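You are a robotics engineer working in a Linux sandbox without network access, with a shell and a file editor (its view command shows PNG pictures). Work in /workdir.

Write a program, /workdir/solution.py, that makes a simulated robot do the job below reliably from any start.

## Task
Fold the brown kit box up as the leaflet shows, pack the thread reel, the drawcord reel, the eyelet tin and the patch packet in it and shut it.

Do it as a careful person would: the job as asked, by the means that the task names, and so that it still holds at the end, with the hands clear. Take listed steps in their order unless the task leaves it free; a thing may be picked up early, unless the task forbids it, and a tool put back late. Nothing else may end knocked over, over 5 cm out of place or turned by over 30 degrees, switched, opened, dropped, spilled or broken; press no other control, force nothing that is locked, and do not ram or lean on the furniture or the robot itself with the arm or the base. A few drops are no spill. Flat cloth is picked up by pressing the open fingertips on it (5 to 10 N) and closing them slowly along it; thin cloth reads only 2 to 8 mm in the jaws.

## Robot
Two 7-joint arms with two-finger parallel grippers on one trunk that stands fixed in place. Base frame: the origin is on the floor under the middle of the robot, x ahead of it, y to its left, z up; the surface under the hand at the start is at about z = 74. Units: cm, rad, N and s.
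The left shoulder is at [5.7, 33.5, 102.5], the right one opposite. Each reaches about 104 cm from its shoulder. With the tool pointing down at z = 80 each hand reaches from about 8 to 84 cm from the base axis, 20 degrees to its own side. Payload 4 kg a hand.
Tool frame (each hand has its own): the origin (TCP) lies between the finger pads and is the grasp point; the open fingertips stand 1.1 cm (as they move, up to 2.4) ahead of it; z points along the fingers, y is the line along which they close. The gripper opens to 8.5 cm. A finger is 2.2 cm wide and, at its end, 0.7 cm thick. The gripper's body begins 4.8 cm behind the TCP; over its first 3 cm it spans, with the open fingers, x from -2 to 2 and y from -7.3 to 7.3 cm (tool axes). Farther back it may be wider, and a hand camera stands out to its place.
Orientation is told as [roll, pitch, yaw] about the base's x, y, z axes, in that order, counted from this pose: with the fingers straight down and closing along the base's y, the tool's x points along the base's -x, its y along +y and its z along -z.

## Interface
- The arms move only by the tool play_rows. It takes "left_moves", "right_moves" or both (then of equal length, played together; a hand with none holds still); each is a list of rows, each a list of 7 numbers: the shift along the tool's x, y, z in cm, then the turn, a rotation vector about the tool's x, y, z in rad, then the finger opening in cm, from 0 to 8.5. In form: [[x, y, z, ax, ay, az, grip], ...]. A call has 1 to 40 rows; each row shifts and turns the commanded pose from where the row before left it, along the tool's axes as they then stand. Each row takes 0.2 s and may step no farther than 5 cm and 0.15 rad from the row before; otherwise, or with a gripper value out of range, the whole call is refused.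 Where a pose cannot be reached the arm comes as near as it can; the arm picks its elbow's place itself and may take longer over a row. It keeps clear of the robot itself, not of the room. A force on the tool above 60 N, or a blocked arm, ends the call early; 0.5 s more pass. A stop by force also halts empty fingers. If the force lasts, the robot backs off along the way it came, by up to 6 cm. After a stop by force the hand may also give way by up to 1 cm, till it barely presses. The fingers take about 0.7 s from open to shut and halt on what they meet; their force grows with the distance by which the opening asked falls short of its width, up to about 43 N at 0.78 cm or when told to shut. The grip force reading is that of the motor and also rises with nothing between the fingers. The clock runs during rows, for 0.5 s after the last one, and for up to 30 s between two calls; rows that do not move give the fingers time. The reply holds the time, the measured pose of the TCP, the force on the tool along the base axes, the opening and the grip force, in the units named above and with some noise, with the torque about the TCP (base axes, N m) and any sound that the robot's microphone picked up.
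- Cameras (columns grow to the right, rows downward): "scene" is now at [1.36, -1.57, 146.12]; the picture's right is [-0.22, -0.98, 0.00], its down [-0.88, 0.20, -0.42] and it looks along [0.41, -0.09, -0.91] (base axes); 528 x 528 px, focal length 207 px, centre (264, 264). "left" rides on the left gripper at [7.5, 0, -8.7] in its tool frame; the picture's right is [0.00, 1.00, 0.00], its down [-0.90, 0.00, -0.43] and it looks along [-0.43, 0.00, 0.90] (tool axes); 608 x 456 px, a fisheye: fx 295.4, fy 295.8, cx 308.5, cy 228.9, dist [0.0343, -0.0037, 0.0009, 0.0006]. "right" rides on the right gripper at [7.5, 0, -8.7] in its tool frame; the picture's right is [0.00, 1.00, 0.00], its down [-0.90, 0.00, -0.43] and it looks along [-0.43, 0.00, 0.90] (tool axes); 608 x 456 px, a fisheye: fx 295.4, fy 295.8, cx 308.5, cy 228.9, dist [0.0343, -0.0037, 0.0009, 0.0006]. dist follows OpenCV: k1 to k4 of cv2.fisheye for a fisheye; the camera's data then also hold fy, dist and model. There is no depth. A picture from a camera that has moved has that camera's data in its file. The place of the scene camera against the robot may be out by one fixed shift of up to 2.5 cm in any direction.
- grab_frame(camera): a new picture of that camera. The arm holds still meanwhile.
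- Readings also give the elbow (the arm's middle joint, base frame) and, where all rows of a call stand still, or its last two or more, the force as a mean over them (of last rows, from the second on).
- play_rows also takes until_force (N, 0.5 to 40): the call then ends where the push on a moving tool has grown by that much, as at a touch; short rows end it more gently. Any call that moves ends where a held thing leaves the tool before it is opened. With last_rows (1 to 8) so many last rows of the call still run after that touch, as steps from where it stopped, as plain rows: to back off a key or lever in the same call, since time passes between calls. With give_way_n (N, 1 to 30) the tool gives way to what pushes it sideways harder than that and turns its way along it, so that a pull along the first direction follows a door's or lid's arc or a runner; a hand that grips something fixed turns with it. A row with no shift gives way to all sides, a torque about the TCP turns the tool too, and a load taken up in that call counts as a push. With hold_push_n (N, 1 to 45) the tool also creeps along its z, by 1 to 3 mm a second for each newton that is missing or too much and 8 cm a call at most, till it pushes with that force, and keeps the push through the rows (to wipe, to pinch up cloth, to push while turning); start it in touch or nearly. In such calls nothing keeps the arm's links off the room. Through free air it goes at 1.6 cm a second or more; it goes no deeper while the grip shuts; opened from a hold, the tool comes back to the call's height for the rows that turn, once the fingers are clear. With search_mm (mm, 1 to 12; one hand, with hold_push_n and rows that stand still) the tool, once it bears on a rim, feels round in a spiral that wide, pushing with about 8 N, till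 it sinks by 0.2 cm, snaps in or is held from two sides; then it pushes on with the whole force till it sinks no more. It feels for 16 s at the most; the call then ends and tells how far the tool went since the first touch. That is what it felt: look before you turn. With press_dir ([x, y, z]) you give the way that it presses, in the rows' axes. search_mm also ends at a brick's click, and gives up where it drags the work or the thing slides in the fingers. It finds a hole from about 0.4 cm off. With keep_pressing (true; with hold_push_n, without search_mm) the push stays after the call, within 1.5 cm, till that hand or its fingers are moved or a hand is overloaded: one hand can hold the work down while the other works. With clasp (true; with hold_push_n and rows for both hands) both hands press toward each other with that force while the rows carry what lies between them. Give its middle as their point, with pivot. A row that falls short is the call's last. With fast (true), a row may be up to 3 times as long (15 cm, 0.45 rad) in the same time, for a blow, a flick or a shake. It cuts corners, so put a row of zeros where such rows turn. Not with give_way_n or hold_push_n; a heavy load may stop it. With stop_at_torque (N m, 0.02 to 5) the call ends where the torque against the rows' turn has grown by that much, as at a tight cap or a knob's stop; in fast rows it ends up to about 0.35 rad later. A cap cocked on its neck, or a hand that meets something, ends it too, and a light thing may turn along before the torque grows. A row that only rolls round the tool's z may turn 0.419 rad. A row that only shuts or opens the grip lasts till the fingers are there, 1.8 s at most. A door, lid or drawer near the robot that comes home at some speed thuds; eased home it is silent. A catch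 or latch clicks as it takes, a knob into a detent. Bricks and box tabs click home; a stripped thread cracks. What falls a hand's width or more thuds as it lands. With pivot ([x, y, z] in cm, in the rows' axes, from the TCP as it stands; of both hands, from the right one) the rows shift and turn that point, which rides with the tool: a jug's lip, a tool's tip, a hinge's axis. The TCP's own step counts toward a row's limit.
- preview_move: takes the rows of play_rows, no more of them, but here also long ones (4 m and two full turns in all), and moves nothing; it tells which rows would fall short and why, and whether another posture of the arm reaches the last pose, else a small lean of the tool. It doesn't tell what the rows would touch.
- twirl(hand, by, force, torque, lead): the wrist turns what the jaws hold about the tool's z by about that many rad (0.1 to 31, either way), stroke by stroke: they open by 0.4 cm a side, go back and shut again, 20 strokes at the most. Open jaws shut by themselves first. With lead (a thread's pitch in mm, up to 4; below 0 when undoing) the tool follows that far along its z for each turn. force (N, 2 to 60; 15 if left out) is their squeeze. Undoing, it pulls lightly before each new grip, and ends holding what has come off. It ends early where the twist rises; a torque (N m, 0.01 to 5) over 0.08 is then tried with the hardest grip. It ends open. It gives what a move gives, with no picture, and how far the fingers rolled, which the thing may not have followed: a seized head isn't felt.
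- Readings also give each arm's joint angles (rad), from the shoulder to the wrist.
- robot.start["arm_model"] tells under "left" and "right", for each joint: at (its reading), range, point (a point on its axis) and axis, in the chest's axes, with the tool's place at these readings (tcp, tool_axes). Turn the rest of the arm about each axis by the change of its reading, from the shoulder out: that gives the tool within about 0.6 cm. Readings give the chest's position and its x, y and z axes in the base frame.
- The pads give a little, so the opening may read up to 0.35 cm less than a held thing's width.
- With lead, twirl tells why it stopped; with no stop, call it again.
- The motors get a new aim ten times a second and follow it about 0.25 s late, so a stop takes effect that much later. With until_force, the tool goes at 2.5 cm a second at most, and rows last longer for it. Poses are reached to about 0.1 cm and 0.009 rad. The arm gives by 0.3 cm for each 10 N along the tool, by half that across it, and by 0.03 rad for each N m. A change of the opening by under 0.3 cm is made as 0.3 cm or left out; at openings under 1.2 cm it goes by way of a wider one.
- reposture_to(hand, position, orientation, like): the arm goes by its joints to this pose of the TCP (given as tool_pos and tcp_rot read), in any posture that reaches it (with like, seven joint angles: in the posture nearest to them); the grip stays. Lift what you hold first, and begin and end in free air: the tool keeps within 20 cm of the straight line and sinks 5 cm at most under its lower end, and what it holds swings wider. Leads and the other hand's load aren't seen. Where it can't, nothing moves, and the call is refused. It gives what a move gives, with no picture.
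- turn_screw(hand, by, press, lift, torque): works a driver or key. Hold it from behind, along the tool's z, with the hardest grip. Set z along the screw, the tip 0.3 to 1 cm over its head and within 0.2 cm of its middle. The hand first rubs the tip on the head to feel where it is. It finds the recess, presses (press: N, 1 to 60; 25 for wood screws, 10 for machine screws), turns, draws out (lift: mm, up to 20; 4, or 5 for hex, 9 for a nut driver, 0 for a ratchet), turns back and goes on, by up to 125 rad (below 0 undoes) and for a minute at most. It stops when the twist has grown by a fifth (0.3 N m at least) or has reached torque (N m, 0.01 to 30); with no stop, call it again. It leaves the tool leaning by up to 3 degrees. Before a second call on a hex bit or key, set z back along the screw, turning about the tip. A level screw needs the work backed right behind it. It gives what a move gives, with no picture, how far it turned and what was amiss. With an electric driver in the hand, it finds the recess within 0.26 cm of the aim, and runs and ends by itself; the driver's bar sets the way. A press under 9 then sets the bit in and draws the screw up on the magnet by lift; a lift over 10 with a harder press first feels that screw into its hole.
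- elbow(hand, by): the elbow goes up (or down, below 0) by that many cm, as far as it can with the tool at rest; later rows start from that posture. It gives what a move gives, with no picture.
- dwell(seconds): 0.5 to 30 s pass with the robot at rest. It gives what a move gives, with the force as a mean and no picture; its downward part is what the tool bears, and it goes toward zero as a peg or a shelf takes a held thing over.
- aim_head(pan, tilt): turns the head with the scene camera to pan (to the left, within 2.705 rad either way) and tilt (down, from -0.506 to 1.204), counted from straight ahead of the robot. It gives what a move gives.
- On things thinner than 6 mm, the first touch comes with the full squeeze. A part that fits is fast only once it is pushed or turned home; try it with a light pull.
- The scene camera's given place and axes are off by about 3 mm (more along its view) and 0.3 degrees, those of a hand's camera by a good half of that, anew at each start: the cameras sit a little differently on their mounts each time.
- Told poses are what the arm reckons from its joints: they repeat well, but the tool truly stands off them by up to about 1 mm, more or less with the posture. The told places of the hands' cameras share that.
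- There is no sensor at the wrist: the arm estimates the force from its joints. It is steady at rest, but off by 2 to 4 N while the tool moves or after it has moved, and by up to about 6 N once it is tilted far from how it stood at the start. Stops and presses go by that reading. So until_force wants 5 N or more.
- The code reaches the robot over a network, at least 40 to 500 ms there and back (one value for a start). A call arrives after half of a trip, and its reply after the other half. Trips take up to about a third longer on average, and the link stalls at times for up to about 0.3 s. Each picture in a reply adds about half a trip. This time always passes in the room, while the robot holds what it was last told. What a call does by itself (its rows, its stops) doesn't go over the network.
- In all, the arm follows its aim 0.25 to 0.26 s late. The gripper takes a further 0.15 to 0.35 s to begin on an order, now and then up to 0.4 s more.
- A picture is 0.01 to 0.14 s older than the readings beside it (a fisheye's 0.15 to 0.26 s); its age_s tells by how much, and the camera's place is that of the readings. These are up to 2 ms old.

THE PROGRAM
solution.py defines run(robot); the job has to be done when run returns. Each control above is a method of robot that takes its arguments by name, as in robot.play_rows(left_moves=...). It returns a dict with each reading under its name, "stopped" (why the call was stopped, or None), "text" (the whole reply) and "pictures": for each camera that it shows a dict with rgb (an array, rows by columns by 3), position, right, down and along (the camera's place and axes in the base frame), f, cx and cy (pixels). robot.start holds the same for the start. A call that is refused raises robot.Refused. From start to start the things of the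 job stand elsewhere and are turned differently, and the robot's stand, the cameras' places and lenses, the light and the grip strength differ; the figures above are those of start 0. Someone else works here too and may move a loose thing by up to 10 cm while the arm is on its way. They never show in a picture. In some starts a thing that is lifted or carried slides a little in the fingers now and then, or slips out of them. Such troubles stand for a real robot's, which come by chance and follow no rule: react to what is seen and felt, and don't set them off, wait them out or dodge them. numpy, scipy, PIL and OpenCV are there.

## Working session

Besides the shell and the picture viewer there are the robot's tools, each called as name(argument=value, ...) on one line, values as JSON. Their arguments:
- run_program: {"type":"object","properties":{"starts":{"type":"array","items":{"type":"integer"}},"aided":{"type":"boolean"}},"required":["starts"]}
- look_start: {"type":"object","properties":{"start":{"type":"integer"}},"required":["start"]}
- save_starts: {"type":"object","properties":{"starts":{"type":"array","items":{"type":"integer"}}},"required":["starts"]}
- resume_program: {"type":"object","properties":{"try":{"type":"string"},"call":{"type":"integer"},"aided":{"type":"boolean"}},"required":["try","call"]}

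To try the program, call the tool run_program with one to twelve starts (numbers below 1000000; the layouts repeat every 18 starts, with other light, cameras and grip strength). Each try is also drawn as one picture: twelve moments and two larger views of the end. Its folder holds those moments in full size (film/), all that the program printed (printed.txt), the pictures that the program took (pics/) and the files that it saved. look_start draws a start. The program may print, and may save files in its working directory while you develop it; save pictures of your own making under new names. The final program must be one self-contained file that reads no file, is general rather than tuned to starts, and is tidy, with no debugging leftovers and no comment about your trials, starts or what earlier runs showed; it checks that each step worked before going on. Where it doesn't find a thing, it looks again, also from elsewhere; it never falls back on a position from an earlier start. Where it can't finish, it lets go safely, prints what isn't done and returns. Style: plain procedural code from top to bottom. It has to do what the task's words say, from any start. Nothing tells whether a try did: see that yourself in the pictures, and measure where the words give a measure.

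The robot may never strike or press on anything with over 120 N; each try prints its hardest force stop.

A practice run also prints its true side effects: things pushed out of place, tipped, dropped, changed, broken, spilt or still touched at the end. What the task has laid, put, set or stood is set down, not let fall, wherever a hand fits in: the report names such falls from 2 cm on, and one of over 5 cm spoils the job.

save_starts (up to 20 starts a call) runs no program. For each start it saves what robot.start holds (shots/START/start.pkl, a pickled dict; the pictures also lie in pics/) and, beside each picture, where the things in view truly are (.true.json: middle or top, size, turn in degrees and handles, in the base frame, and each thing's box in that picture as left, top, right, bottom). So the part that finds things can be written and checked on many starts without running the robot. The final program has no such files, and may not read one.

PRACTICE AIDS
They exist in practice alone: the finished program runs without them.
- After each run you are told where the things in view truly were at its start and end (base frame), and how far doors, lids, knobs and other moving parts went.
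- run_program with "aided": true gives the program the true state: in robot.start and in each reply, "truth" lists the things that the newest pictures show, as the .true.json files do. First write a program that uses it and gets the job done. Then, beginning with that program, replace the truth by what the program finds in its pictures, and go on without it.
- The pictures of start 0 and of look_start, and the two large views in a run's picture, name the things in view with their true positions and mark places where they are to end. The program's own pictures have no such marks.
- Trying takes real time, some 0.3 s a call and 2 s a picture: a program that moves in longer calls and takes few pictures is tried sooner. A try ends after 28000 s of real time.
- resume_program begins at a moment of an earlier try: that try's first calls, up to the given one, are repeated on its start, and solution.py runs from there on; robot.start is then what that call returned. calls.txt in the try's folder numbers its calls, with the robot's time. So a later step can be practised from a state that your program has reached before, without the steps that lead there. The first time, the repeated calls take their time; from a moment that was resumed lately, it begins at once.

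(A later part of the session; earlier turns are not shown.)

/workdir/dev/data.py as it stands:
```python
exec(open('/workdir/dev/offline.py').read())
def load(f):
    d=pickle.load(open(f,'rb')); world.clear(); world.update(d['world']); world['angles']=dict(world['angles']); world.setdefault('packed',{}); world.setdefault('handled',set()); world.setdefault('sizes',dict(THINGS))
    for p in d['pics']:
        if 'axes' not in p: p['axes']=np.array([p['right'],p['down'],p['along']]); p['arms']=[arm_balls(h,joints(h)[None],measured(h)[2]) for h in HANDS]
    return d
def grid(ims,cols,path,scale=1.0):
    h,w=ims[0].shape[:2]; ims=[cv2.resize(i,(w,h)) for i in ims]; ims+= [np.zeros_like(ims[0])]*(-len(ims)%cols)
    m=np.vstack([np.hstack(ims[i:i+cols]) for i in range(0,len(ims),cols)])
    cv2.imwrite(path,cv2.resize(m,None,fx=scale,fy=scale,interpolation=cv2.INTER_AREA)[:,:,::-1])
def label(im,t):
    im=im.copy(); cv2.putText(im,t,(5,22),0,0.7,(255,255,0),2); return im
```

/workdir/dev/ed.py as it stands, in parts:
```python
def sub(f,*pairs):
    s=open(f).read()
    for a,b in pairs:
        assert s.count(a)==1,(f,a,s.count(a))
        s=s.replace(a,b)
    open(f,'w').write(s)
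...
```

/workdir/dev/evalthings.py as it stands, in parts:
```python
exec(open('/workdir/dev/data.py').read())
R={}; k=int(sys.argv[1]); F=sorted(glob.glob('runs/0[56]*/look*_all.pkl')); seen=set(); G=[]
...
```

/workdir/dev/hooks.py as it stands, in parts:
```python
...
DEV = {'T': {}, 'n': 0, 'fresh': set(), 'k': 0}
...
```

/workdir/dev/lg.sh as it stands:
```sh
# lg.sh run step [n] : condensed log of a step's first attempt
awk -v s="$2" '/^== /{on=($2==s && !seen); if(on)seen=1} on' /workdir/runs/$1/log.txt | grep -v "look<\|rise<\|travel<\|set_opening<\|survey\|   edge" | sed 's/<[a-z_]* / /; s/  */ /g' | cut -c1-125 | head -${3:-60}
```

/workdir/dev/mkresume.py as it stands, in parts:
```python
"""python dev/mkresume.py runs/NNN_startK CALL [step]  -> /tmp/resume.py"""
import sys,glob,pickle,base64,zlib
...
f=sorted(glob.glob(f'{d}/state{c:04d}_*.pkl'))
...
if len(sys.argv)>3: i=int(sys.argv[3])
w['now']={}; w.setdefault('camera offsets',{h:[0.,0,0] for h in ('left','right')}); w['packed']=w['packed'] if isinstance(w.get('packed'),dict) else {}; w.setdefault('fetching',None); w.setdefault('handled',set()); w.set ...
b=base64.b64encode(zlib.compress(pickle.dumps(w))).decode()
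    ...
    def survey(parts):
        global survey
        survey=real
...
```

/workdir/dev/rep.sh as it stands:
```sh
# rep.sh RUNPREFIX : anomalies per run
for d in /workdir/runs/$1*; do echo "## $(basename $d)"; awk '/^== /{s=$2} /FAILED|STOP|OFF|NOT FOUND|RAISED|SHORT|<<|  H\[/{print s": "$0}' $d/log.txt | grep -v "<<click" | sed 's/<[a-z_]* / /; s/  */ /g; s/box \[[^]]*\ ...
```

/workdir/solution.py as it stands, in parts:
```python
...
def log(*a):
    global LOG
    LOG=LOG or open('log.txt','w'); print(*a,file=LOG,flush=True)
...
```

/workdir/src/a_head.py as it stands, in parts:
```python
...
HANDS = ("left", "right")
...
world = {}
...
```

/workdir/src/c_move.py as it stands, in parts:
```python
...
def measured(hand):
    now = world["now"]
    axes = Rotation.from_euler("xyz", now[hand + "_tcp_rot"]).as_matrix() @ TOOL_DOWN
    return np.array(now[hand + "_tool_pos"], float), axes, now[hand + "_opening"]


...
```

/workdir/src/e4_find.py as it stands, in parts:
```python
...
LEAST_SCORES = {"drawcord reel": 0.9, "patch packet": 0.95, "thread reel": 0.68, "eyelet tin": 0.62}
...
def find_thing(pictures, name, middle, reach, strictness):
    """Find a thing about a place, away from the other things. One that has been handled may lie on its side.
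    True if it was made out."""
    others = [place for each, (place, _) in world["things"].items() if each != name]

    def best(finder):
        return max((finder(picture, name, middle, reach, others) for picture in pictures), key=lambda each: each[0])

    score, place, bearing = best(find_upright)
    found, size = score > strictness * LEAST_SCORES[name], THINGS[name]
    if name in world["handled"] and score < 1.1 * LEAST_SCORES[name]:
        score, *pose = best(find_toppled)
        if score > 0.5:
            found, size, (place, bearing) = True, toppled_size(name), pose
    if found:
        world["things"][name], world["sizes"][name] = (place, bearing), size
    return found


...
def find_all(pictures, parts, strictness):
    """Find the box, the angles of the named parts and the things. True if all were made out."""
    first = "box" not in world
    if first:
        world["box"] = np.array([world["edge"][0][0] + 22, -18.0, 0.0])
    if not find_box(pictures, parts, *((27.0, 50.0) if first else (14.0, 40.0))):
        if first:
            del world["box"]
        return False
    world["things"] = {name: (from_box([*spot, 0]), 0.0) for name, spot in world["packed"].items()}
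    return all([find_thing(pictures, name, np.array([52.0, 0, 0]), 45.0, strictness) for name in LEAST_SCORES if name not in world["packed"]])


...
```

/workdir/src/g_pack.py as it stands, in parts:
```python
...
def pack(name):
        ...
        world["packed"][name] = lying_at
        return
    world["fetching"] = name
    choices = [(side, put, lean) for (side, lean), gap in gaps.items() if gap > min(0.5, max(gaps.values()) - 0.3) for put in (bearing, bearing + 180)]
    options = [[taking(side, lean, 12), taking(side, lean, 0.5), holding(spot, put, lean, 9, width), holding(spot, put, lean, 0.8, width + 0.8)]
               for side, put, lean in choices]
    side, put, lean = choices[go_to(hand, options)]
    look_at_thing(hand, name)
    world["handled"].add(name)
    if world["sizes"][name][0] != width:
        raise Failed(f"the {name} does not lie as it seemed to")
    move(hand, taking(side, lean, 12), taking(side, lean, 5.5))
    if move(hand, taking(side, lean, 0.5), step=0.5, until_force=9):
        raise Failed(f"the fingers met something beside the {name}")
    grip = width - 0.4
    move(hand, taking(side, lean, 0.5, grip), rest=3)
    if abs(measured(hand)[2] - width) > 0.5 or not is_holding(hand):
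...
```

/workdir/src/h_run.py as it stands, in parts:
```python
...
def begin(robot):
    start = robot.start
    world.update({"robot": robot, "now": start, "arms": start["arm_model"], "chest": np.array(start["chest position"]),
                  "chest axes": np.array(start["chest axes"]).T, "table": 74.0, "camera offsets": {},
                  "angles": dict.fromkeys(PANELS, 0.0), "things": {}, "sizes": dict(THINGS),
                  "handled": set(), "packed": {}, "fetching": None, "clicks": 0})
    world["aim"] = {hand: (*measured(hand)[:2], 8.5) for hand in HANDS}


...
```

resume_program(try="071_start50", call=379, aided=true)

```text
start 50: the program ran to its end; ended at 1348 s after 83 calls; force stops 0; side effects: none; picture: runs/072_start50/film.png
truly, at the start (base frame, cm): brown kit box middle [42.9, -19.4, 74.1], turned 153.0 degrees; thread reel middle [32.5, 14.5, 75.6], turned 92.0 degrees; brown kit box inside top [42.9, -19.6, 74.3], turned 153.0 degrees; drawcord reel middle [46.5, 24.2, 75.2], turned 74.0 degrees; eyelet tin middle [32.9, 22.6, 75.0], turned -115.0 degrees; patch packet middle [45.3, 13.7, 75.1], turned -97.0 degrees; brown kit box right side middle [33.8, -14.8, 74.1], turned to -0.0 degrees (shut 90.0, open 0.0); brown kit box back wall middle [38.1, -29.0, 74.1], turned to -0.0 degrees (shut 90.0, open 0.0); brown kit box front wall middle [47.8, -9.8, 74.1], turned to -0.0 degrees (shut 90.0, open 0.0); brown kit box left side middle [52.1, -24.0, 74.1], turned to -0.0 degrees (shut 90.0, open 0.0); brown kit box wall top middle [49.1, -7.2, 74.1], turned to -0.0 degrees (shut 90.0, open 0.0); brown kit box right back ear middle [29.0, -24.4, 74.1], turned to 0.0 degrees (shut 90.0, open 0.0);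 brown kit box right front ear middle [38.6, -5.2, 74.1], turned to -0.0 degrees (shut 90.0, open 0.0); red long-sleeved top middle [64.1, 39.3, 76.4], its own corners (two of the hem, then the upper outer ends) [[65.4, 48.9, 74.5], [72.9, 30.7, 74.3], [66.6, 35.0, 74.8], [58.6, 38.7, 74.3]], the middle of its top edge [70.7, 41.7, 74.1], 20% lying open; brown kit box left back ear middle [47.3, -33.5, 74.1], turned to 0.0 degrees (shut 90.0, open 0.0); brown kit box left front ear middle [56.9, -14.4, 74.1], turned to -0.0 degrees (shut 90.0, open 0.0)
truly, at the end (base frame, cm): brown kit box middle [45.7, -17.9, 74.1], turned 176.0 degrees; thread reel middle [29.8, 14.7, 75.5], turned 180.0 degrees; brown kit box inside top [45.7, -18.1, 74.3], turned 176.0 degrees; drawcord reel middle [46.4, 24.3, 76.2], turned 150.0 degrees; eyelet tin middle [33.2, 22.0, 76.0], turned -38.0 degrees; patch packet middle [45.4, 13.9, 75.7], turned 115.0 degrees; brown kit box lid flap middle [44.2, -40.6, 89.5], turned to 70.2 degrees (shut 90.0, open 0.0); brown kit box right lid wing middle [37.5, -34.2, 84.2], turned to 93.7 degrees (shut 90.0, open 0.0); brown kit box lid middle [44.5, -35.7, 82.6], turned to 0.1 degrees (shut 90.0, open 0.0); brown kit box left lid wing middle [51.7, -35.1, 84.2], turned to 92.2 degrees (shut 90.0, open 0.0); brown kit box wall top middle [46.2, -10.1, 79.2], turned to 91.0 degrees (shut 90.0, open 0.0); brown kit box back wall middle [45.0, -28.0, 75.8], turned to 41.1 degrees (shut 90.0, open 0.0); brown kit box right back ear middle [40.4, -25.4, 76.7], turned to 90.3 degrees (shut 90.0, open 0.0); brown kit box front wall middle [46.2, -9.8, 76.7], turned to 89.5 degrees (shut 90.0, open 0.0); brown kit box left back ear middle [49.9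, -26.2, 76.7], turned to 87.3 degrees (shut 90.0, open 0.0); brown kit box inner wall middle [46.2, -10.5, 76.7], turned to 88.2 degrees (shut 90.0, open 0.0)
truly, parts that move: brown kit box right side turns from 90 (shut) to 0 (open) degrees: -0 at the start, -0 to 90.5 on the way, 90.5 at the end; brown kit box back wall turns from 90 (shut) to 0 (open) degrees: -0 at the start, -0 to 41.1 on the way, 41.1 at the end; brown kit box front wall turns from 90 (shut) to 0 (open) degrees: -0 at the start, -0 to 89.5 on the way, 89.5 at the end; brown kit box left side turns from 90 (shut) to 0 (open) degrees: -0 at the start, -0 to 90.4 on the way, 90.4 at the end; brown kit box wall top turns from 90 (shut) to 0 (open) degrees: -0 at the start, -0 to 91 on the way, 91 at the end; brown kit box right back ear turns from 90 (shut) to 0 (open) degrees: 0 at the start, 0 to 90.3 on the way, 90.3 at the end; brown kit box right front ear turns from 90 (shut) to 0 (open) degrees: -0 at the start, -0 to -0 on the way, -0 at the end; brown kit box left back ear turns from 90 (shut) to 0 (open) degrees: 0 at the start, 0 to 87.3 on the way, 87.3 at the end
Trying to pack the patch packet: the patch packet was not caught
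Trying to pack the patch packet: the patch packet was not caught
Trying to pack the patch packet: the patch packet was not caught
Trying to pack the patch packet: the patch packet was not caught
Not done: pack the patch packet; pack the thread reel; pack the drawcord reel; pack the eyelet tin; shut the lid
```

```bash
cd /workdir; grep "^== \|FAILED\|   thing\|pack" runs/072_start50/log.txt | sed 's/<[a-z_]* / /; s/  */ /g; s/#[0-9]* //' | cut -c1-110 | head -12
```

```text
 thing drawcord reel s0.74 [45.52 13.92] err[ -0.88 -10.38] OFF
 thing patch packet s0.69 [32.2 15. ] err[-13.2 1.1] OFF
 thing thread reel s0.62 [33.04 23.52] err[1.44 8.92] OFF
 thing eyelet tin s0.58 [46.48 24.6 ] err[13.28 2.6 ] OFF
== 10 pack the patch packet t=1070 call 317
look_at_thing left
 thing patch packet s0.79 [31.38 14.18] err[-14.02 0.28] OFF
pack l[-16.7 31. 5.5] F[1 1 1] w4.56 g0
pack l[-16.6 31. 0.5] F[1 1 2] w4.56 g0
pack l[-16.6 31. 0.6] F[1 1 1] w2.96 g44 thread=[31.3 14.6 75.5 9. ]
 FAILED the patch packet was not caught
 thing drawcord reel s0.77 [45.52 13.92] err[ -0.88 -10.38] OFF
```

```bash
cd /workdir; cat > /tmp/e.py <<'E'
exec(open('dev/ed.py').read())
sub('src/e4_find.py',('One that has been handled may lie','The one last handled may lie'),('if name in world["handled"] and','if name == world["handled"] and'),
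('''    return all([find_thing(pictures, name, np.array([52.0, 0, 0]), 45.0, strictness) for name in LEAST_SCORES if name not in world["packed"]])''',
'''    names = sorted((name for name in LEAST_SCORES if name not in world["packed"]), key=lambda name: name == world["handled"])
    return all([find_thing(pictures, name, np.array([52.0, 0, 0]), 45.0, strictness) for name in names])'''))
sub('src/h_run.py',('"handled": set()','"handled": None'))
sub('src/g_pack.py',('world["handled"].add(name)','world["handled"] = name'))
sub('dev/mkresume.py',("'handled',set()","'handled',None")); sub('dev/data.py',("'handled',set()","'handled',None"))
E
python /tmp/e.py; python dev/mkresume.py runs/069_start50 309; cat > /tmp/exp.py <<'E'
_b=begin; _s=survey; _ft=find_thing
def begin(robot):
    global survey
    _b(robot); survey=_s; world['handled']='patch packet'; world['aim']={h:(*measured(h)[:2],0.0) for h in HANDS}
def find_thing(pictures,name,*a):
    if name!=world['handled']:
        world['things'][name]=np.array([*DEV['T'][name]['centre'][:2],74.]),0.0; return True
    return _ft(pictures,name,*a)
def _pk(f):
    def g(name):
        if world['handled']!=name: world['handled']=name; survey([])
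        return f(name)
    return g
STEPS=[(s[0],s[1],_pk(s[2]),*s[3:]) if 'pack' in s[0] else s for s in STEPS]
E
sh dev/build.sh /tmp/resume.py /tmp/exp.py
```

```text
step 10
```

resume_program(try="071_start50", call=379, aided=true)

```text
start 50: the program ran to its end; ended at 1370 s after 126 calls; force stops 0; side effects: none; picture: runs/073_start50/film.png
truly, at the start (base frame, cm): brown kit box middle [42.9, -19.4, 74.1], turned 153.0 degrees; thread reel middle [32.5, 14.5, 75.6], turned 92.0 degrees; brown kit box inside top [42.9, -19.6, 74.3], turned 153.0 degrees; drawcord reel middle [46.5, 24.2, 75.2], turned 74.0 degrees; eyelet tin middle [32.9, 22.6, 75.0], turned -115.0 degrees; patch packet middle [45.3, 13.7, 75.1], turned -97.0 degrees; brown kit box right side middle [33.8, -14.8, 74.1], turned to -0.0 degrees (shut 90.0, open 0.0); brown kit box back wall middle [38.1, -29.0, 74.1], turned to -0.0 degrees (shut 90.0, open 0.0); brown kit box front wall middle [47.8, -9.8, 74.1], turned to -0.0 degrees (shut 90.0, open 0.0); brown kit box left side middle [52.1, -24.0, 74.1], turned to -0.0 degrees (shut 90.0, open 0.0); brown kit box wall top middle [49.1, -7.2, 74.1], turned to -0.0 degrees (shut 90.0, open 0.0); brown kit box right back ear middle [29.0, -24.4, 74.1], turned to 0.0 degrees (shut 90.0, open 0.0); brown kit box right front ear middle [38.6, -5.2, 74.1], turned to -0.0 degrees (shut 90.0, open 0.0); red long-sleeved top middle [64.1, 39.3, 76.4], its own corners (two of the hem, then the upper outer ends) [[65.4, 48.9, 74.5], [72.9, 30.7, 74.3], [66.6, 35.0, 74.8], [58.6, 38.7, 74.3]], the middle of its top edge [70.7, 41.7, 74.1], 20% lying open; brown kit box left back ear middle [47.3, -33.5,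 74.1], turned to 0.0 degrees (shut 90.0, open 0.0); brown kit box left front ear middle [56.9, -14.4, 74.1], turned to -0.0 degrees (shut 90.0, open 0.0)
truly, at the end (base frame, cm): brown kit box middle [46.1, -17.6, 74.1], turned 176.0 degrees; brown kit box inside top [46.1, -17.8, 74.3], turned 176.0 degrees; brown kit box lid middle [46.0, -18.3, 79.2], turned to 92.5 degrees (shut 90.0, open 0.0); brown kit box wall top middle [46.7, -9.8, 79.2], turned to 90.9 degrees (shut 90.0, open 0.0); brown kit box lid flap middle [46.6, -10.6, 77.1], turned to 87.1 degrees (shut 90.0, open 0.0); brown kit box inner wall middle [46.7, -10.2, 76.7], turned to 88.3 degrees (shut 90.0, open 0.0); brown kit box front wall middle [46.7, -9.5, 76.7], turned to 89.4 degrees (shut 90.0, open 0.0); brown kit box right lid wing middle [39.0, -17.5, 77.3], turned to 93.7 degrees (shut 90.0, open 0.0); brown kit box right side middle [38.5, -17.0, 76.7], turned to 90.5 degrees (shut 90.0, open 0.0); brown kit box left lid wing middle [53.2, -18.6, 77.3], turned to 92.2 degrees (shut 90.0, open 0.0); brown kit box left side middle [53.7, -18.2, 76.7], turned to 89.9 degrees (shut 90.0, open 0.0); brown kit box back wall middle [45.4, -25.9, 76.7], turned to 87.5 degrees (shut 90.0, open 0.0); brown kit box left back ear middle [50.2, -25.8, 76.7], turned to 89.5 degrees (shut 90.0, open 0.0); leaflet middle [72.8, -10.7, 87.3], turned -97.0 degrees
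truly, parts that move: brown kit box right side turns from 90 (shut) to 0 (open) degrees: -0 at the start, -0 to 90.6 on the way, 90.5 at the end; brown kit box back wall turns from 90 (shut) to 0 (open) degrees: -0 at the start, -0 to 90.5 on the way, 87.5 at the end; brown kit box front wall turns from 90 (shut) to 0 (open) degrees: -0 at the start, -0 to 89.5 on the way, 89.4 at the end; brown kit box left side turns from 90 (shut) to 0 (open) degrees: -0 at the start, -0 to 90.4 on the way, 89.9 at the end; brown kit box wall top turns from 90 (shut) to 0 (open) degrees: -0 at the start, -0 to 91 on the way, 90.9 at the end; brown kit box right back ear turns from 90 (shut) to 0 (open) degrees: 0 at the start, 0 to 90.3 on the way, 90.3 at the end; brown kit box right front ear turns from 90 (shut) to 0 (open) degrees: -0 at the start, -0 to 89.6 on the way, 89.6 at the end; brown kit box left back ear turns from 90 (shut) to 0 (open) degrees: 0 at the start, 0 to 90 on the way, 89.5 at the end
The box is folded, packed and shut.
```

```bash
cd /workdir; grep "^== \|FAILED\|   thing.*s0\.[1-9]\|lower.*=" runs/073_start50/log.txt | sed 's/<[a-z_]* / /; s/  */ /g; s/#[0-9]* //' | cut -c1-100 | head -30; sh dev/lg.sh 073_start50 14 60 | sed 's/ \(patch\|thread\|drawcord\|eyelet\)=.*//; s/#[0-9]* //' | sed -n '12,16p' | cut -c1-100; cp -r src old/src_073; cat src/*.py > solution.py; python -m pyflakes solution.py 2>&1 | head; awk 'length>150' solution.py | wc -l; sed -n '1,150p' src/e3_track.py | grep -n "#\|\"\"\"" | cut -c1-170
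```

```text
 thing patch packet s0.89 [45.4 13.92] err[-0. 0.02]
== 10 pack the patch packet t=1070 call 317
 thing patch packet s0.79 [46.14 13.82] err[ 0.74 -0.08] OFF
lower l[-2.9 -3.2 7.5] F[2 1 1] w2.16 g21 patch=[ 41.9 -21.3 82.6 9. ]
lower l[-2.9 -3.2 0.9] F[2 2 4] w2.16 g21 patch=[ 42. -21.3 76. 9. ]
 thing patch packet s0.85 [ 42.53 -20.79] err[0.53 0.51] OFF
 thing thread reel s0.70 [31.72 14.64] err[0.12 0.04]
== 11 pack the thread reel t=1141 call 342
 thing thread reel s0.15 [31.62 14.3 ] err[ 0.02 -0.3 ]
lower l[ 3.2 -3.5 0.9] F[0 2 6] w2.96 g21 thread=[ 48.7 -22. 75.8 9. ]
 thing thread reel s0.20 [ 48.35 -21.84] err[-0.25 0.26]
 thing drawcord reel s0.76 [46.24 24.48] err[-0.16 0.18]
== 12 pack the drawcord reel t=1201 call 367
 thing drawcord reel s0.27 [46.26 24.14] err[-0.14 -0.16]
lower l[2.8 2.3 0.8] F[2 0 5] w2.40 g26 drawcord=[ 48.9 -15.8 76.5 9. ]
 thing drawcord reel s0.18 [ 49.17 -15.86] err[-0.03 -0.06]
 thing eyelet tin s0.66 [33.28 22.92] err[0.08 0.92] OFF
== 13 pack the eyelet tin t=1254 call 391
 thing eyelet tin s0.62 [32.94 21.98] err[-0.26 -0.02]
lower l[-2.9 2.5 7.5] F[1 2 2] w2.01 g21 eyelet=[ 42.8 -15. 82.9 9.1]
lower l[-2.9 2.3 1.2] F[1 2 2] w2.01 g21 eyelet=[ 42.8 -15.1 76.6 9. ] touch
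 thing eyelet tin s0.44 [ 42.24 -14.24] err[-0.66 0.56] OFF
== 14 shut the lid t=1302 call 405
shut_lid left
 box [ 45.97 -17.83 -4.7 ] q0.20 err[-0.21 -0.1 -0.5 ]
shut_lid l[-0. 6.9 6.7] F[1 6 0] Lid=66 Fl=106
shut_lid r[ 0. -1.6 7.7] F[-1 -4 12] Lid=73 Fl=114
shut_lid l[-0. 7.5 6.6] F[0 6 1]r[ 0.1 -1.5 7.3] F[-1 -5 8] Lid=76 Fl=103
python3.13: No module named pyflakes
3
3:# ---------------------------------------------------------------------------- seeing the box
6:    """Which places of the table the arms and hands may hide in a picture."""
18:    """A picture seen from above as a field of edges. At each place the field holds a complex number:
19:    its size tells how clear an edge or a line is there, and its angle is twice that edge's bearing."""
45:    """Points along a panel's outline on the flat blank, and the way the outline runs at each."""
60:    """Points on those edges of the board that an eye sees, and the way each edge runs; all in the box frame."""
84:    """Where edges lie on the table as an eye sees them and the way they run there, as complex numbers, and how much they are enlarged."""
92:    """The edges in sight in a view, each with a weight: edges that fall on one line in the view share it."""
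104:    """For each shift of a box pose: the sum of how well the field agrees with the edges, and how many of them it shows."""
115:    """The box pose that agrees best with the views, on a grid of shifts and turns about a given pose."""
134:    """How well a state of the box agrees with the views: the sum over its edges, and how many of them they show."""
139:    """The ways in which a part may stand, each given as the angles that go with it."""
```

```bash
cd /workdir; python - <<'E'
import ast,collections,builtins
s=open('solution.py').read(); t=ast.parse(s)
loads=collections.Counter(n.id for n in ast.walk(t) if isinstance(n,ast.Name) and isinstance(n.ctx,ast.Load))
defs=[n.name for n in ast.walk(t) if isinstance(n,ast.FunctionDef)]+[n.id for n in ast.walk(t) if isinstance(n,ast.Name) and isinstance(n.ctx,ast.Store)]+[a.asname or a.name for n in ast.walk(t) if isinstance(n,(ast.Import,ast.ImportFrom)) for a in n.names]
args=[a.arg for n in ast.walk(t) if isinstance(n,ast.arguments) for a in n.args+n.kwonlyargs+[x for x in (n.vararg,n.kwarg) if x]]
print('unused',sorted({d for d in defs if not loads[d]})); print('undefined',[n for n in loads if n not in defs+args and not hasattr(builtins,n)])
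print(len(s.splitlines()),'lines', [w for w in ('truth','open(','pickle','DEV','log(') if w in s.replace('np.log(','')])
E
grep -n "robot.start\|start = robot" solution.py | head -3
```

```text
unused ['_']
undefined ['Failed', 'trouble']
1566 lines []
1512:    start = robot.start
```

run_program(starts=[109,110,113,116,120,121])

```text
start 109: the program ran to its end; ended at 1123 s after 441 calls; force stops 0; side effects: none; picture: runs/074_start109/film.png
truly, at the start (base frame, cm): brown kit box middle [39.9, -17.3, 74.1], turned 148.0 degrees; thread reel middle [36.4, 18.8, 75.6], turned 109.0 degrees; brown kit box inside top [39.8, -17.4, 74.3], turned 148.0 degrees; drawcord reel middle [41.8, 25.9, 75.2], turned 128.0 degrees; eyelet tin middle [31.6, 27.1, 75.0], turned -79.0 degrees; patch packet middle [43.9, 17.6, 75.1], turned -93.0 degrees; red long-sleeved top middle [64.1, 44.3, 76.4], its own corners (two of the hem, then the upper outer ends) [[65.4, 53.9, 74.5], [72.9, 35.7, 74.3], [66.6, 40.0, 74.8], [58.6, 43.7, 74.3]], the middle of its top edge [70.7, 46.7, 74.1], 20% lying open; brown kit box left back ear middle [42.9, -31.7, 74.1], turned to 0.0 degrees (shut 90.0, open 0.0); brown kit box left side middle [48.6, -22.7, 74.1], turned to -0.0 degrees (shut 90.0, open 0.0); brown kit box left lid wing middle [36.5, -40.2, 74.1], turned to 0.0 degrees (shut 90.0, open 0.0); brown kit box back wall middle [34.2, -26.4, 74.1], turned to -0.0 degrees (shut 90.0, open 0.0); brown kit box left front ear middle [54.2, -13.5, 74.1], turned to -0.0 degrees (shut 90.0, open 0.0); brown kit box lid middle [28.9, -35.1, 74.1], turned to -0.0 degrees (shut 90.0, open 0.0); leaflet middle [70.8, -9.8, 87.3], turned -88.0 degrees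; brown kit box front wall middle [45.5, -8.2, 74.1], turned to -0.0 degrees (shut 90.0, open 0.0); brown kit box right back ear middle [25.6, -21.0, 74.1], turned to 0.0 degrees (shut 90.0, open 0.0)
truly, at the end (base frame, cm): brown kit box middle [46.7, -17.8, 74.1], turned 176.0 degrees; brown kit box inside top [46.7, -18.0, 74.3], turned 176.0 degrees; brown kit box lid middle [46.7, -18.5, 79.2], turned to 92.7 degrees (shut 90.0, open 0.0); brown kit box wall top middle [47.3, -10.0, 79.2], turned to 92.3 degrees (shut 90.0, open 0.0); brown kit box lid flap middle [47.2, -10.8, 77.1], turned to 87.0 degrees (shut 90.0, open 0.0); brown kit box inner wall middle [47.2, -10.4, 76.7], turned to 86.9 degrees (shut 90.0, open 0.0); brown kit box front wall middle [47.3, -9.7, 76.7], turned to 89.5 degrees (shut 90.0, open 0.0); brown kit box right lid wing middle [39.6, -17.7, 77.2], turned to 94.1 degrees (shut 90.0, open 0.0); brown kit box left lid wing middle [53.8, -18.7, 77.2], turned to 92.7 degrees (shut 90.0, open 0.0); brown kit box left front ear middle [52.0, -10.3, 76.7], turned to 89.6 degrees (shut 90.0, open 0.0); brown kit box right side middle [39.1, -17.3, 76.7], turned to 90.8 degrees (shut 90.0, open 0.0); brown kit box left side middle [54.3, -18.4, 76.7], turned to 90.2 degrees (shut 90.0, open 0.0); brown kit box back wall middle [46.2, -26.1, 76.7], turned to 87.6 degrees (shut 90.0, open 0.0); brown kit box left back ear middle [51.0, -26.0, 76.7], turned to 89.5 degrees (shut 90.0, open 0.0); leaflet middle [70.8, -9.8, 87.3], turned -88.0 degrees
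truly, parts that move: brown kit box left back ear turns from 90 (shut) to 0 (open) degrees: 0 at the start, -68.1 to 149 on the way, 89.5 at the end; brown kit box left side turns from 90 (shut) to 0 (open) degrees: -0 at the start, -0 to 157.7 on the way, 90.2 at the end; brown kit box left lid wing turns from 90 (shut) to 0 (open) degrees: 0 at the start, 0 to 157.9 on the way, 92.7 at the end; brown kit box back wall turns from 90 (shut) to 0 (open) degrees: -0 at the start, -0 to 91.2 on the way, 87.6 at the end; brown kit box left front ear turns from 90 (shut) to 0 (open) degrees: -0 at the start, -68.1 to 151 on the way, 89.6 at the end; brown kit box lid turns from 90 (shut) to 0 (open) degrees: -0 at the start, -0.2 to 92.7 on the way, 92.7 at the end; brown kit box front wall turns from 90 (shut) to 0 (open) degrees: -0 at the start, -0.1 to 90.7 on the way, 89.5 at the end; brown kit box right back ear turns from 90 (shut) to 0 (open) degrees: 0 at the start, -72.7 to 159.5 on the way, 91.7 at the end
Trying to raise the back wall: the box could not be made out
Trying to pack the eyelet tin: stopped in row 5 (left hand): the held thing left the tool; the commanded pose is now the measured one
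The box is folded, packed and shut.

start 110: the program ran to its end; ended at 1045 s after 401 calls; force stops 0; side effects: none; picture: runs/074_start110/film.png
truly, at the start (base frame, cm): brown kit box middle [44.1, -22.1, 74.1], turned 179.0 degrees; thread reel middle [36.9, 2.9, 75.6], turned 80.0 degrees; brown kit box inside top [44.1, -22.3, 74.3], turned 179.0 degrees; drawcord reel middle [48.8, 15.1, 75.2], turned 59.0 degrees; eyelet tin middle [37.3, 10.6, 75.0], turned -76.0 degrees; patch packet middle [49.5, 2.9, 75.1], turned -96.0 degrees; red long-sleeved top middle [69.1, 29.3, 76.4], its own corners (two of the hem, then the upper outer ends) [[70.4, 39.0, 74.5], [77.9, 20.7, 74.3], [71.5, 25.0, 74.8], [63.6, 28.8, 74.3]], the middle of its top edge [75.7, 31.7, 74.1], 20% lying open; brown kit box back wall middle [43.9, -32.9, 74.1], turned to -0.0 degrees (shut 90.0, open 0.0); brown kit box left back ear middle [54.1, -33.1, 74.1], turned to 0.0 degrees (shut 90.0, open 0.0); brown kit box left side middle [54.4, -22.4, 74.1], turned to -0.0 degrees (shut 90.0, open 0.0); brown kit box right back ear middle [33.7, -32.6, 74.1], turned to 0.0 degrees (shut 90.0, open 0.0); brown kit box right side middle [33.9, -21.9, 74.1], turned to -0.0 degrees (shut 90.0, open 0.0); brown kit box lid middle [43.6, -43.1, 74.1], turned to 0.0 degrees (shut 90.0, open 0.0); brown kit box front wall middle [44.4, -11.4, 74.1], turned to -0.0 degrees (shut 90.0, open 0.0); brown kit box left lid wing middle [52.8, -43.6, 74.1], turned to 0.0 degrees (shut 90.0, open 0.0); brown kit box inner wall middle [44.6, -5.7, 74.1], turned to 0.0 degrees (shut 90.0, open 0.0)
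truly, at the end (base frame, cm): brown kit box middle [45.3, -17.7, 74.1], turned -179.0 degrees; brown kit box inside top [45.3, -17.9, 74.3], turned -179.0 degrees; brown kit box lid middle [45.3, -18.4, 79.2], turned to 92.9 degrees (shut 90.0, open 0.0); brown kit box wall top middle [45.2, -9.9, 79.2], turned to 91.5 degrees (shut 90.0, open 0.0); brown kit box lid flap middle [45.2, -10.7, 77.0], turned to 86.8 degrees (shut 90.0, open 0.0); brown kit box inner wall middle [45.2, -10.3, 76.7], turned to 87.7 degrees (shut 90.0, open 0.0); brown kit box front wall middle [45.2, -9.5, 76.7], turned to 89.5 degrees (shut 90.0, open 0.0); brown kit box left lid wing middle [52.4, -18.0, 77.2], turned to 92.7 degrees (shut 90.0, open 0.0); brown kit box right lid wing middle [38.3, -18.3, 77.2], turned to 93.7 degrees (shut 90.0, open 0.0); brown kit box left side middle [53.0, -17.6, 76.7], turned to 90.4 degrees (shut 90.0, open 0.0); brown kit box right side middle [37.7, -17.9, 76.7], turned to 90.7 degrees (shut 90.0, open 0.0); brown kit box back wall middle [45.5, -26.0, 76.7], turned to 87.6 degrees (shut 90.0, open 0.0); brown kit box left back ear middle [50.3, -25.5, 76.7], turned to 89.5 degrees (shut 90.0, open 0.0); leaflet middle [78.7, -28.7, 87.3], turned -95.0 degrees
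truly, parts that move: brown kit box back wall turns from 90 (shut) to 0 (open) degrees: -0 at the start, -0 to 91.2 on the way, 87.6 at the end; brown kit box left back ear turns from 90 (shut) to 0 (open) degrees: 0 at the start, -66.3 to 149.6 on the way, 89.5 at the end; brown kit box left side turns from 90 (shut) to 0 (open) degrees: -0 at the start, -0 to 157.3 on the way, 90.4 at the end; brown kit box right back ear turns from 90 (shut) to 0 (open) degrees: 0 at the start, -63.9 to 155.9 on the way, 89.6 at the end; brown kit box right side turns from 90 (shut) to 0 (open) degrees: -0 at the start, -0 to 156.5 on the way, 90.7 at the end; brown kit box lid turns from 90 (shut) to 0 (open) degrees: 0 at the start, -0.2 to 93 on the way, 92.9 at the end; brown kit box front wall turns from 90 (shut) to 0 (open) degrees: -0 at the start, -0.1 to 90.7 on the way, 89.5 at the end; brown kit box left lid wing turns from 90 (shut) to 0 (open) degrees: 0 at the start, 0 to 157.7 on the way, 92.7 at the end
The box is folded, packed and shut.

start 113: the program ran to its end; ended at 909 s after 360 calls; force stops 0; side effects: none; picture: runs/074_start113/film.png
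truly, at the start (base frame, cm): brown kit box middle [41.9, -15.2, 74.1], turned 173.0 degrees; thread reel middle [31.8, 16.0, 75.6], turned 91.0 degrees; brown kit box inside top [41.9, -15.4, 74.3], turned 173.0 degrees; drawcord reel middle [38.9, 20.7, 75.2], turned 95.0 degrees; eyelet tin middle [26.6, 24.7, 75.0], turned -64.0 degrees; patch packet middle [40.6, 11.1, 75.1], turned -109.0 degrees; leaflet middle [66.3, -11.4, 87.3], turned -94.0 degrees; brown kit box front wall middle [43.1, -4.6, 74.1], turned to -0.0 degrees (shut 90.0, open 0.0); brown kit box left side middle [52.0, -16.4, 74.1], turned to -0.0 degrees (shut 90.0, open 0.0); brown kit box wall top middle [43.4, -1.7, 74.1], turned to -0.0 degrees (shut 90.0, open 0.0); brown kit box left front ear middle [53.2, -5.7, 74.1], turned to -0.0 degrees (shut 90.0, open 0.0); red long-sleeved top middle [59.1, 39.3, 76.4], its own corners (two of the hem, then the upper outer ends) [[60.4, 48.9, 74.5], [67.9, 30.7, 74.3], [61.6, 35.0, 74.8], [53.6, 38.7, 74.3]], the middle of its top edge [65.7, 41.7, 74.1], 20% lying open; brown kit box right side middle [31.7, -14.1, 74.1], turned to -0.0 degrees (shut 90.0, open 0.0); brown kit box inner wall middle [43.8, 1.1, 74.1], turned to 0.0 degrees (shut 90.0, open 0.0); brown kit box right front ear middle [33.0, -3.4, 74.1], turned to -0.0 degrees (shut 90.0, open 0.0); brown kit box back wall middle [40.7, -25.9, 74.1], turned to -0.0 degrees (shut 90.0, open 0.0)
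truly, at the end (base frame, cm): brown kit box middle [38.5, -19.9, 74.1], turned -168.0 degrees; brown kit box inside top [38.5, -20.1, 74.3], turned -168.0 degrees; brown kit box lid middle [38.7, -20.6, 79.2], turned to 93.1 degrees (shut 90.0, open 0.0); brown kit box wall top middle [36.9, -12.2, 79.2], turned to 91.4 degrees (shut 90.0, open 0.0); brown kit box lid flap middle [37.1, -13.0, 77.0], turned to 86.6 degrees (shut 90.0, open 0.0); brown kit box inner wall middle [37.0, -12.6, 76.7], turned to 87.8 degrees (shut 90.0, open 0.0); brown kit box front wall middle [36.9, -11.9, 76.7], turned to 89.5 degrees (shut 90.0, open 0.0); brown kit box right lid wing middle [31.7, -21.7, 77.2], turned to 93.4 degrees (shut 90.0, open 0.0); brown kit box left lid wing middle [45.6, -18.9, 77.2], turned to 92.3 degrees (shut 90.0, open 0.0); brown kit box right side middle [31.1, -21.4, 76.7], turned to 90.8 degrees (shut 90.0, open 0.0); brown kit box left side middle [46.0, -18.4, 76.7], turned to 90.4 degrees (shut 90.0, open 0.0); brown kit box back wall middle [40.2, -28.0, 76.7], turned to 87.6 degrees (shut 90.0, open 0.0); brown kit box left back ear middle [44.8, -26.6, 76.7], turned to 89.5 degrees (shut 90.0, open 0.0); leaflet middle [66.3, -11.4, 87.3], turned -94.0 degrees
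truly, parts that move: brown kit box front wall turns from 90 (shut) to 0 (open) degrees: -0 at the start, -0.1 to 90.7 on the way, 89.5 at the end; brown kit box left side turns from 90 (shut) to 0 (open) degrees: -0 at the start, -0 to 155.9 on the way, 90.4 at the end; brown kit box wall top turns from 90 (shut) to 0 (open) degrees: -0 at the start, -0 to 95.1 on the way, 91.4 at the end; brown kit box left front ear turns from 90 (shut) to 0 (open) degrees: -0 at the start, -61.9 to 145.4 on the way, 89.6 at the end; brown kit box right side turns from 90 (shut) to 0 (open) degrees: -0 at the start, -0 to 157.7 on the way, 90.8 at the end; brown kit box inner wall turns from 90 (shut) to 0 (open) degrees: 0 at the start, 0 to 137.1 on the way, 87.8 at the end; brown kit box right front ear turns from 90 (shut) to 0 (open) degrees: -0 at the start, -68.1 to 149.5 on the way, 89.6 at the end; brown kit box back wall turns from 90 (shut) to 0 (open) degrees: -0 at the start, -0 to 90.9 on the way, 87.6 at the end
The box is folded, packed and shut.

start 116: the program ran to its end; ended at 997 s after 393 calls; force stops 0; side effects: none; picture: runs/074_start116/film.png
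truly, at the start (base frame, cm): brown kit box middle [51.9, -11.1, 74.1], turned 147.0 degrees; thread reel middle [37.0, 12.3, 75.6], turned 95.0 degrees; brown kit box inside top [51.8, -11.2, 74.3], turned 147.0 degrees; drawcord reel middle [51.2, 23.5, 75.2], turned 86.0 degrees; eyelet tin middle [37.1, 21.9, 75.0], turned -97.0 degrees; patch packet middle [50.2, 13.3, 75.1], turned -103.0 degrees; brown kit box left side middle [60.4, -16.7, 74.1], turned to -0.0 degrees (shut 90.0, open 0.0); brown kit box back wall middle [46.0, -20.1, 74.1], turned to -0.0 degrees (shut 90.0, open 0.0); brown kit box front wall middle [57.8, -2.1, 74.1], turned to -0.0 degrees (shut 90.0, open 0.0); brown kit box right side middle [43.4, -5.5, 74.1], turned to -0.0 degrees (shut 90.0, open 0.0); brown kit box right front ear middle [49.3, 3.5, 74.1], turned to -0.0 degrees (shut 90.0, open 0.0); brown kit box left back ear middle [54.5, -25.6, 74.1], turned to 0.0 degrees (shut 90.0, open 0.0); brown kit box wall top middle [59.4, 0.3, 74.1], turned to -0.0 degrees (shut 90.0, open 0.0); brown kit box left front ear middle [66.4, -7.8, 74.1], turned to -0.0 degrees (shut 90.0, open 0.0); leaflet middle [78.3, -11.7, 87.3], turned -95.0 degrees; brown kit box right back ear middle [37.5, -14.4, 74.1], turned to 0.0 degrees (shut 90.0, open 0.0)
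truly, at the end (base frame, cm): brown kit box middle [52.8, -11.2, 74.1], turned 168.0 degrees; brown kit box inside top [52.8, -11.4, 74.3], turned 168.0 degrees; brown kit box lid middle [52.7, -11.9, 79.2], turned to 93.1 degrees (shut 90.0, open 0.0); brown kit box wall top middle [54.4, -3.6, 79.2], turned to 91.7 degrees (shut 90.0, open 0.0); brown kit box lid flap middle [54.3, -4.4, 77.0], turned to 86.6 degrees (shut 90.0, open 0.0); brown kit box inner wall middle [54.4, -3.9, 76.7], turned to 87.5 degrees (shut 90.0, open 0.0); brown kit box front wall middle [54.5, -3.2, 76.7], turned to 89.5 degrees (shut 90.0, open 0.0); brown kit box right lid wing middle [45.8, -10.2, 77.2], turned to 94.1 degrees (shut 90.0, open 0.0); brown kit box right side middle [45.4, -9.7, 76.7], turned to 90.7 degrees (shut 90.0, open 0.0); brown kit box left lid wing middle [59.7, -13.1, 77.2], turned to 92.3 degrees (shut 90.0, open 0.0); brown kit box left side middle [60.3, -12.8, 76.7], turned to 90.5 degrees (shut 90.0, open 0.0); brown kit box back wall middle [51.1, -19.3, 76.7], turned to 87.6 degrees (shut 90.0, open 0.0); leaflet middle [78.5, -11.8, 87.3], turned -95.0 degrees; red long-sleeved top middle [69.1, 39.3, 76.4], its own corners (two of the hem, then the upper outer ends) [[70.4, 49.0, 74.5], [77.9, 30.7, 74.3], [71.5, 35.0, 74.8], [63.6, 38.8, 74.3]], the middle of its top edge [75.7, 41.7, 74.1], 20% lying open
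truly, parts that move: brown kit box left side turns from 90 (shut) to 0 (open) degrees: -0 at the start, -0 to 155 on the way, 90.5 at the end; brown kit box back wall turns from 90 (shut) to 0 (open) degrees: -0 at the start, -0 to 91.2 on the way, 87.6 at the end; brown kit box front wall turns from 90 (shut) to 0 (open) degrees: -0 at the start, -0.1 to 90.7 on the way, 89.5 at the end; brown kit box right side turns from 90 (shut) to 0 (open) degrees: -0 at the start, -0 to 158.2 on the way, 90.7 at the end; brown kit box right front ear turns from 90 (shut) to 0 (open) degrees: -0 at the start, -69.6 to 150.1 on the way, 89.6 at the end; brown kit box left back ear turns from 90 (shut) to 0 (open) degrees: 0 at the start, -58.6 to 151.3 on the way, 86.9 at the end; brown kit box wall top turns from 90 (shut) to 0 (open) degrees: -0 at the start, -0 to 95.1 on the way, 91.7 at the end; brown kit box left front ear turns from 90 (shut) to 0 (open) degrees: -0 at the start, -58.7 to 151.7 on the way, 89.6 at the end
Trying to pack the patch packet: the patch packet was not caught
The box is folded, packed and shut.

start 120: the program ran to its end; ended at 994 s after 383 calls; force stops 0; side effects: none; picture: runs/074_start120/film.png
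truly, at the start (base frame, cm): brown kit box middle [47.6, -18.8, 74.1], turned 166.0 degrees; thread reel middle [38.2, 20.9, 75.6], turned 63.0 degrees; brown kit box inside top [47.6, -18.9, 74.3], turned 166.0 degrees; drawcord reel middle [48.7, 30.1, 75.2], turned 123.0 degrees; eyelet tin middle [41.0, 28.7, 75.0], turned -62.0 degrees; patch packet middle [51.2, 17.0, 75.1], turned -96.0 degrees; brown kit box wall top middle [50.9, -5.5, 74.1], turned to -0.0 degrees (shut 90.0, open 0.0); brown kit box right front ear middle [40.3, -5.9, 74.1], turned to -0.0 degrees (shut 90.0, open 0.0); brown kit box front wall middle [50.2, -8.3, 74.1], turned to -0.0 degrees (shut 90.0, open 0.0); brown kit box inner wall middle [51.6, -2.8, 74.1], turned to 0.0 degrees (shut 90.0, open 0.0); brown kit box right side middle [37.7, -16.3, 74.1], turned to -0.0 degrees (shut 90.0, open 0.0); brown kit box left front ear middle [60.1, -10.8, 74.1], turned to -0.0 degrees (shut 90.0, open 0.0); brown kit box left side middle [57.5, -21.2, 74.1], turned to -0.0 degrees (shut 90.0, open 0.0); leaflet middle [74.3, -7.1, 87.3], turned -87.0 degrees; brown kit box right back ear middle [35.1, -26.6, 74.1], turned to 0.0 degrees (shut 90.0, open 0.0); brown kit box back wall middle [45.0, -29.2, 74.1], turned to -0.0 degrees (shut 90.0, open 0.0)
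truly, at the end (base frame, cm): brown kit box middle [48.4, -17.4, 74.1], turned 174.0 degrees; brown kit box inside top [48.4, -17.6, 74.3], turned 174.0 degrees; brown kit box lid middle [48.4, -18.1, 79.3], turned to 92.4 degrees (shut 90.0, open 0.0); brown kit box wall top middle [49.3, -9.6, 79.3], turned to 89.6 degrees (shut 90.0, open 0.0); brown kit box lid flap middle [49.2, -10.4, 77.2], turned to 87.3 degrees (shut 90.0, open 0.0); brown kit box front wall middle [49.3, -9.3, 76.7], turned to 89.4 degrees (shut 90.0, open 0.0); brown kit box inner wall middle [49.3, -10.0, 76.7], turned to 89.6 degrees (shut 90.0, open 0.0); brown kit box right lid wing middle [41.4, -17.0, 77.3], turned to 93.6 degrees (shut 90.0, open 0.0); brown kit box left lid wing middle [55.5, -18.6, 77.3], turned to 92.7 degrees (shut 90.0, open 0.0); brown kit box left front ear middle [54.0, -10.1, 76.7], turned to 89.6 degrees (shut 90.0, open 0.0); brown kit box right side middle [40.8, -16.6, 76.7], turned to 89.6 degrees (shut 90.0, open 0.0); brown kit box left side middle [56.1, -18.3, 76.7], turned to 89.5 degrees (shut 90.0, open 0.0); brown kit box back wall middle [47.5, -25.6, 76.7], turned to 87.5 degrees (shut 90.0, open 0.0); brown kit box left back ear middle [52.4, -25.8, 76.7], turned to 89.4 degrees (shut 90.0, open 0.0); leaflet middle [74.3, -7.1, 87.3], turned -87.0 degrees
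truly, parts that move: brown kit box wall top turns from 90 (shut) to 0 (open) degrees: -0 at the start, -0 to 91.6 on the way, 89.6 at the end; brown kit box right front ear turns from 90 (shut) to 0 (open) degrees: -0 at the start, -69.4 to 149.1 on the way, 89.6 at the end; brown kit box front wall turns from 90 (shut) to 0 (open) degrees: -0 at the start, -0.1 to 90.5 on the way, 89.4 at the end; brown kit box inner wall turns from 90 (shut) to 0 (open) degrees: 0 at the start, 0 to 109.8 on the way, 89.6 at the end; brown kit box right side turns from 90 (shut) to 0 (open) degrees: -0 at the start, -0 to 158.1 on the way, 89.6 at the end; brown kit box left front ear turns from 90 (shut) to 0 (open) degrees: -0 at the start, -55.9 to 148.1 on the way, 89.6 at the end; brown kit box left side turns from 90 (shut) to 0 (open) degrees: -0 at the start, -0 to 154.2 on the way, 89.5 at the end; brown kit box right back ear turns from 90 (shut) to 0 (open) degrees: 0 at the start, -69.4 to 155.1 on the way, 90.1 at the end
The box is folded, packed and shut.

start 121: the program ran to its end; ended at 1013 s after 375 calls; force stops 0; side effects: none; picture: runs/074_start121/film.png
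truly, at the start (base frame, cm): brown kit box middle [42.0, -17.5, 74.1], turned -162.0 degrees; thread reel middle [37.9, 15.1, 75.6], turned 87.0 degrees; brown kit box inside top [42.1, -17.7, 74.3], turned -162.0 degrees; drawcord reel middle [52.7, 22.1, 75.2], turned 87.0 degrees; eyelet tin middle [41.4, 22.4, 75.0], turned -63.0 degrees; patch packet middle [48.1, 13.5, 75.1], turned -111.0 degrees; brown kit box left side middle [51.7, -14.3, 74.1], turned to -0.0 degrees (shut 90.0, open 0.0); brown kit box left back ear middle [55.1, -24.4, 74.1], turned to 0.0 degrees (shut 90.0, open 0.0); brown kit box back wall middle [45.4, -27.7, 74.1], turned to -0.0 degrees (shut 90.0, open 0.0); brown kit box left front ear middle [48.3, -4.1, 74.1], turned to -0.0 degrees (shut 90.0, open 0.0); leaflet middle [76.1, -12.8, 87.3], turned -92.0 degrees; brown kit box front wall middle [38.6, -7.3, 74.1], turned to -0.0 degrees (shut 90.0, open 0.0); brown kit box left lid wing middle [57.4, -34.8, 74.1], turned to 0.0 degrees (shut 90.0, open 0.0); brown kit box wall top middle [37.7, -4.6, 74.1], turned to -0.0 degrees (shut 90.0, open 0.0); brown kit box right side middle [32.3, -20.8, 74.1], turned to -0.0 degrees (shut 90.0, open 0.0); brown kit box lid middle [48.6, -37.4, 74.1], turned to 0.0 degrees (shut 90.0, open 0.0)
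truly, at the end (base frame, cm): brown kit box middle [45.6, -16.4, 74.1], turned -176.0 degrees; brown kit box inside top [45.6, -16.6, 74.3], turned -176.0 degrees; brown kit box lid middle [45.6, -17.1, 79.1], turned to 93.5 degrees (shut 90.0, open 0.0); brown kit box wall top middle [45.1, -8.6, 79.2], turned to 91.7 degrees (shut 90.0, open 0.0); brown kit box lid flap middle [45.2, -9.4, 76.9], turned to 86.3 degrees (shut 90.0, open 0.0); brown kit box inner wall middle [45.1, -9.0, 76.7], turned to 87.5 degrees (shut 90.0, open 0.0); brown kit box front wall middle [45.1, -8.3, 76.7], turned to 89.5 degrees (shut 90.0, open 0.0); brown kit box right lid wing middle [38.6, -17.3, 77.1], turned to 94.1 degrees (shut 90.0, open 0.0); brown kit box right side middle [38.0, -16.9, 76.7], turned to 91.1 degrees (shut 90.0, open 0.0); brown kit box left lid wing middle [52.7, -16.4, 77.1], turned to 92.0 degrees (shut 90.0, open 0.0); brown kit box left side middle [53.2, -16.0, 76.7], turned to 90.6 degrees (shut 90.0, open 0.0); brown kit box back wall middle [46.1, -24.7, 76.7], turned to 87.6 degrees (shut 90.0, open 0.0); leaflet middle [76.1, -12.8, 87.3], turned -92.0 degrees
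truly, parts that move: brown kit box left side turns from 90 (shut) to 0 (open) degrees: -0 at the start, -0 to 156 on the way, 90.6 at the end; brown kit box left back ear turns from 90 (shut) to 0 (open) degrees: 0 at the start, -61.9 to 154.3 on the way, 88.6 at the end; brown kit box back wall turns from 90 (shut) to 0 (open) degrees: -0 at the start, -0 to 91.2 on the way, 87.6 at the end; brown kit box left front ear turns from 90 (shut) to 0 (open) degrees: -0 at the start, -62 to 148.2 on the way, 89.6 at the end; brown kit box front wall turns from 90 (shut) to 0 (open) degrees: -0 at the start, -0 to 90.7 on the way, 89.5 at the end; brown kit box left lid wing turns from 90 (shut) to 0 (open) degrees: 0 at the start, 0 to 156.4 on the way, 92 at the end; brown kit box wall top turns from 90 (shut) to 0 (open) degrees: -0 at the start, -0 to 95.1 on the way, 91.7 at the end; brown kit box right side turns from 90 (shut) to 0 (open) degrees: -0 at the start, -0 to 157.7 on the way, 91.1 at the end
Trying to pack the eyelet tin: the eyelet tin was not caught
The box is folded, packed and shut.
```

```bash
cd /workdir; ls runs/074_start109/pics | tail -8 | tr '\n' ' '; cat > dev/ends.py <<'E'
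"""python dev/ends.py RUN -> /tmp/ends.png : tray before shutting (top) and at the end (bottom)"""
import sys,glob,cv2,numpy as np
cols=[]
for d in sorted(glob.glob(f'/workdir/runs/{sys.argv[1]}*')):
    P=sorted(glob.glob(d+'/pics/*_left.png'),key=lambda f:int(f.split('/')[-1].split('_')[0]))
    ims=[cv2.resize(cv2.imread(P[k]),(256,192),interpolation=cv2.INTER_AREA) for k in (-4,-1)]
    cv2.putText(ims[0],d.split('start')[-1],(4,18),0,0.6,(0,255,255),2); cols.append(np.vstack(ims))
cols+=[0*cols[0]]*(-len(cols)%3)
cv2.imwrite('/tmp/ends.png',np.vstack([np.hstack(cols[i:i+3]) for i in range(0,len(cols),3)]))
E
python dev/ends.py 074
```

```text
460_left.json 460_left.png 465_left.json 465_left.png 474_left.json 474_left.png 489_left.json 489_left.png 
```

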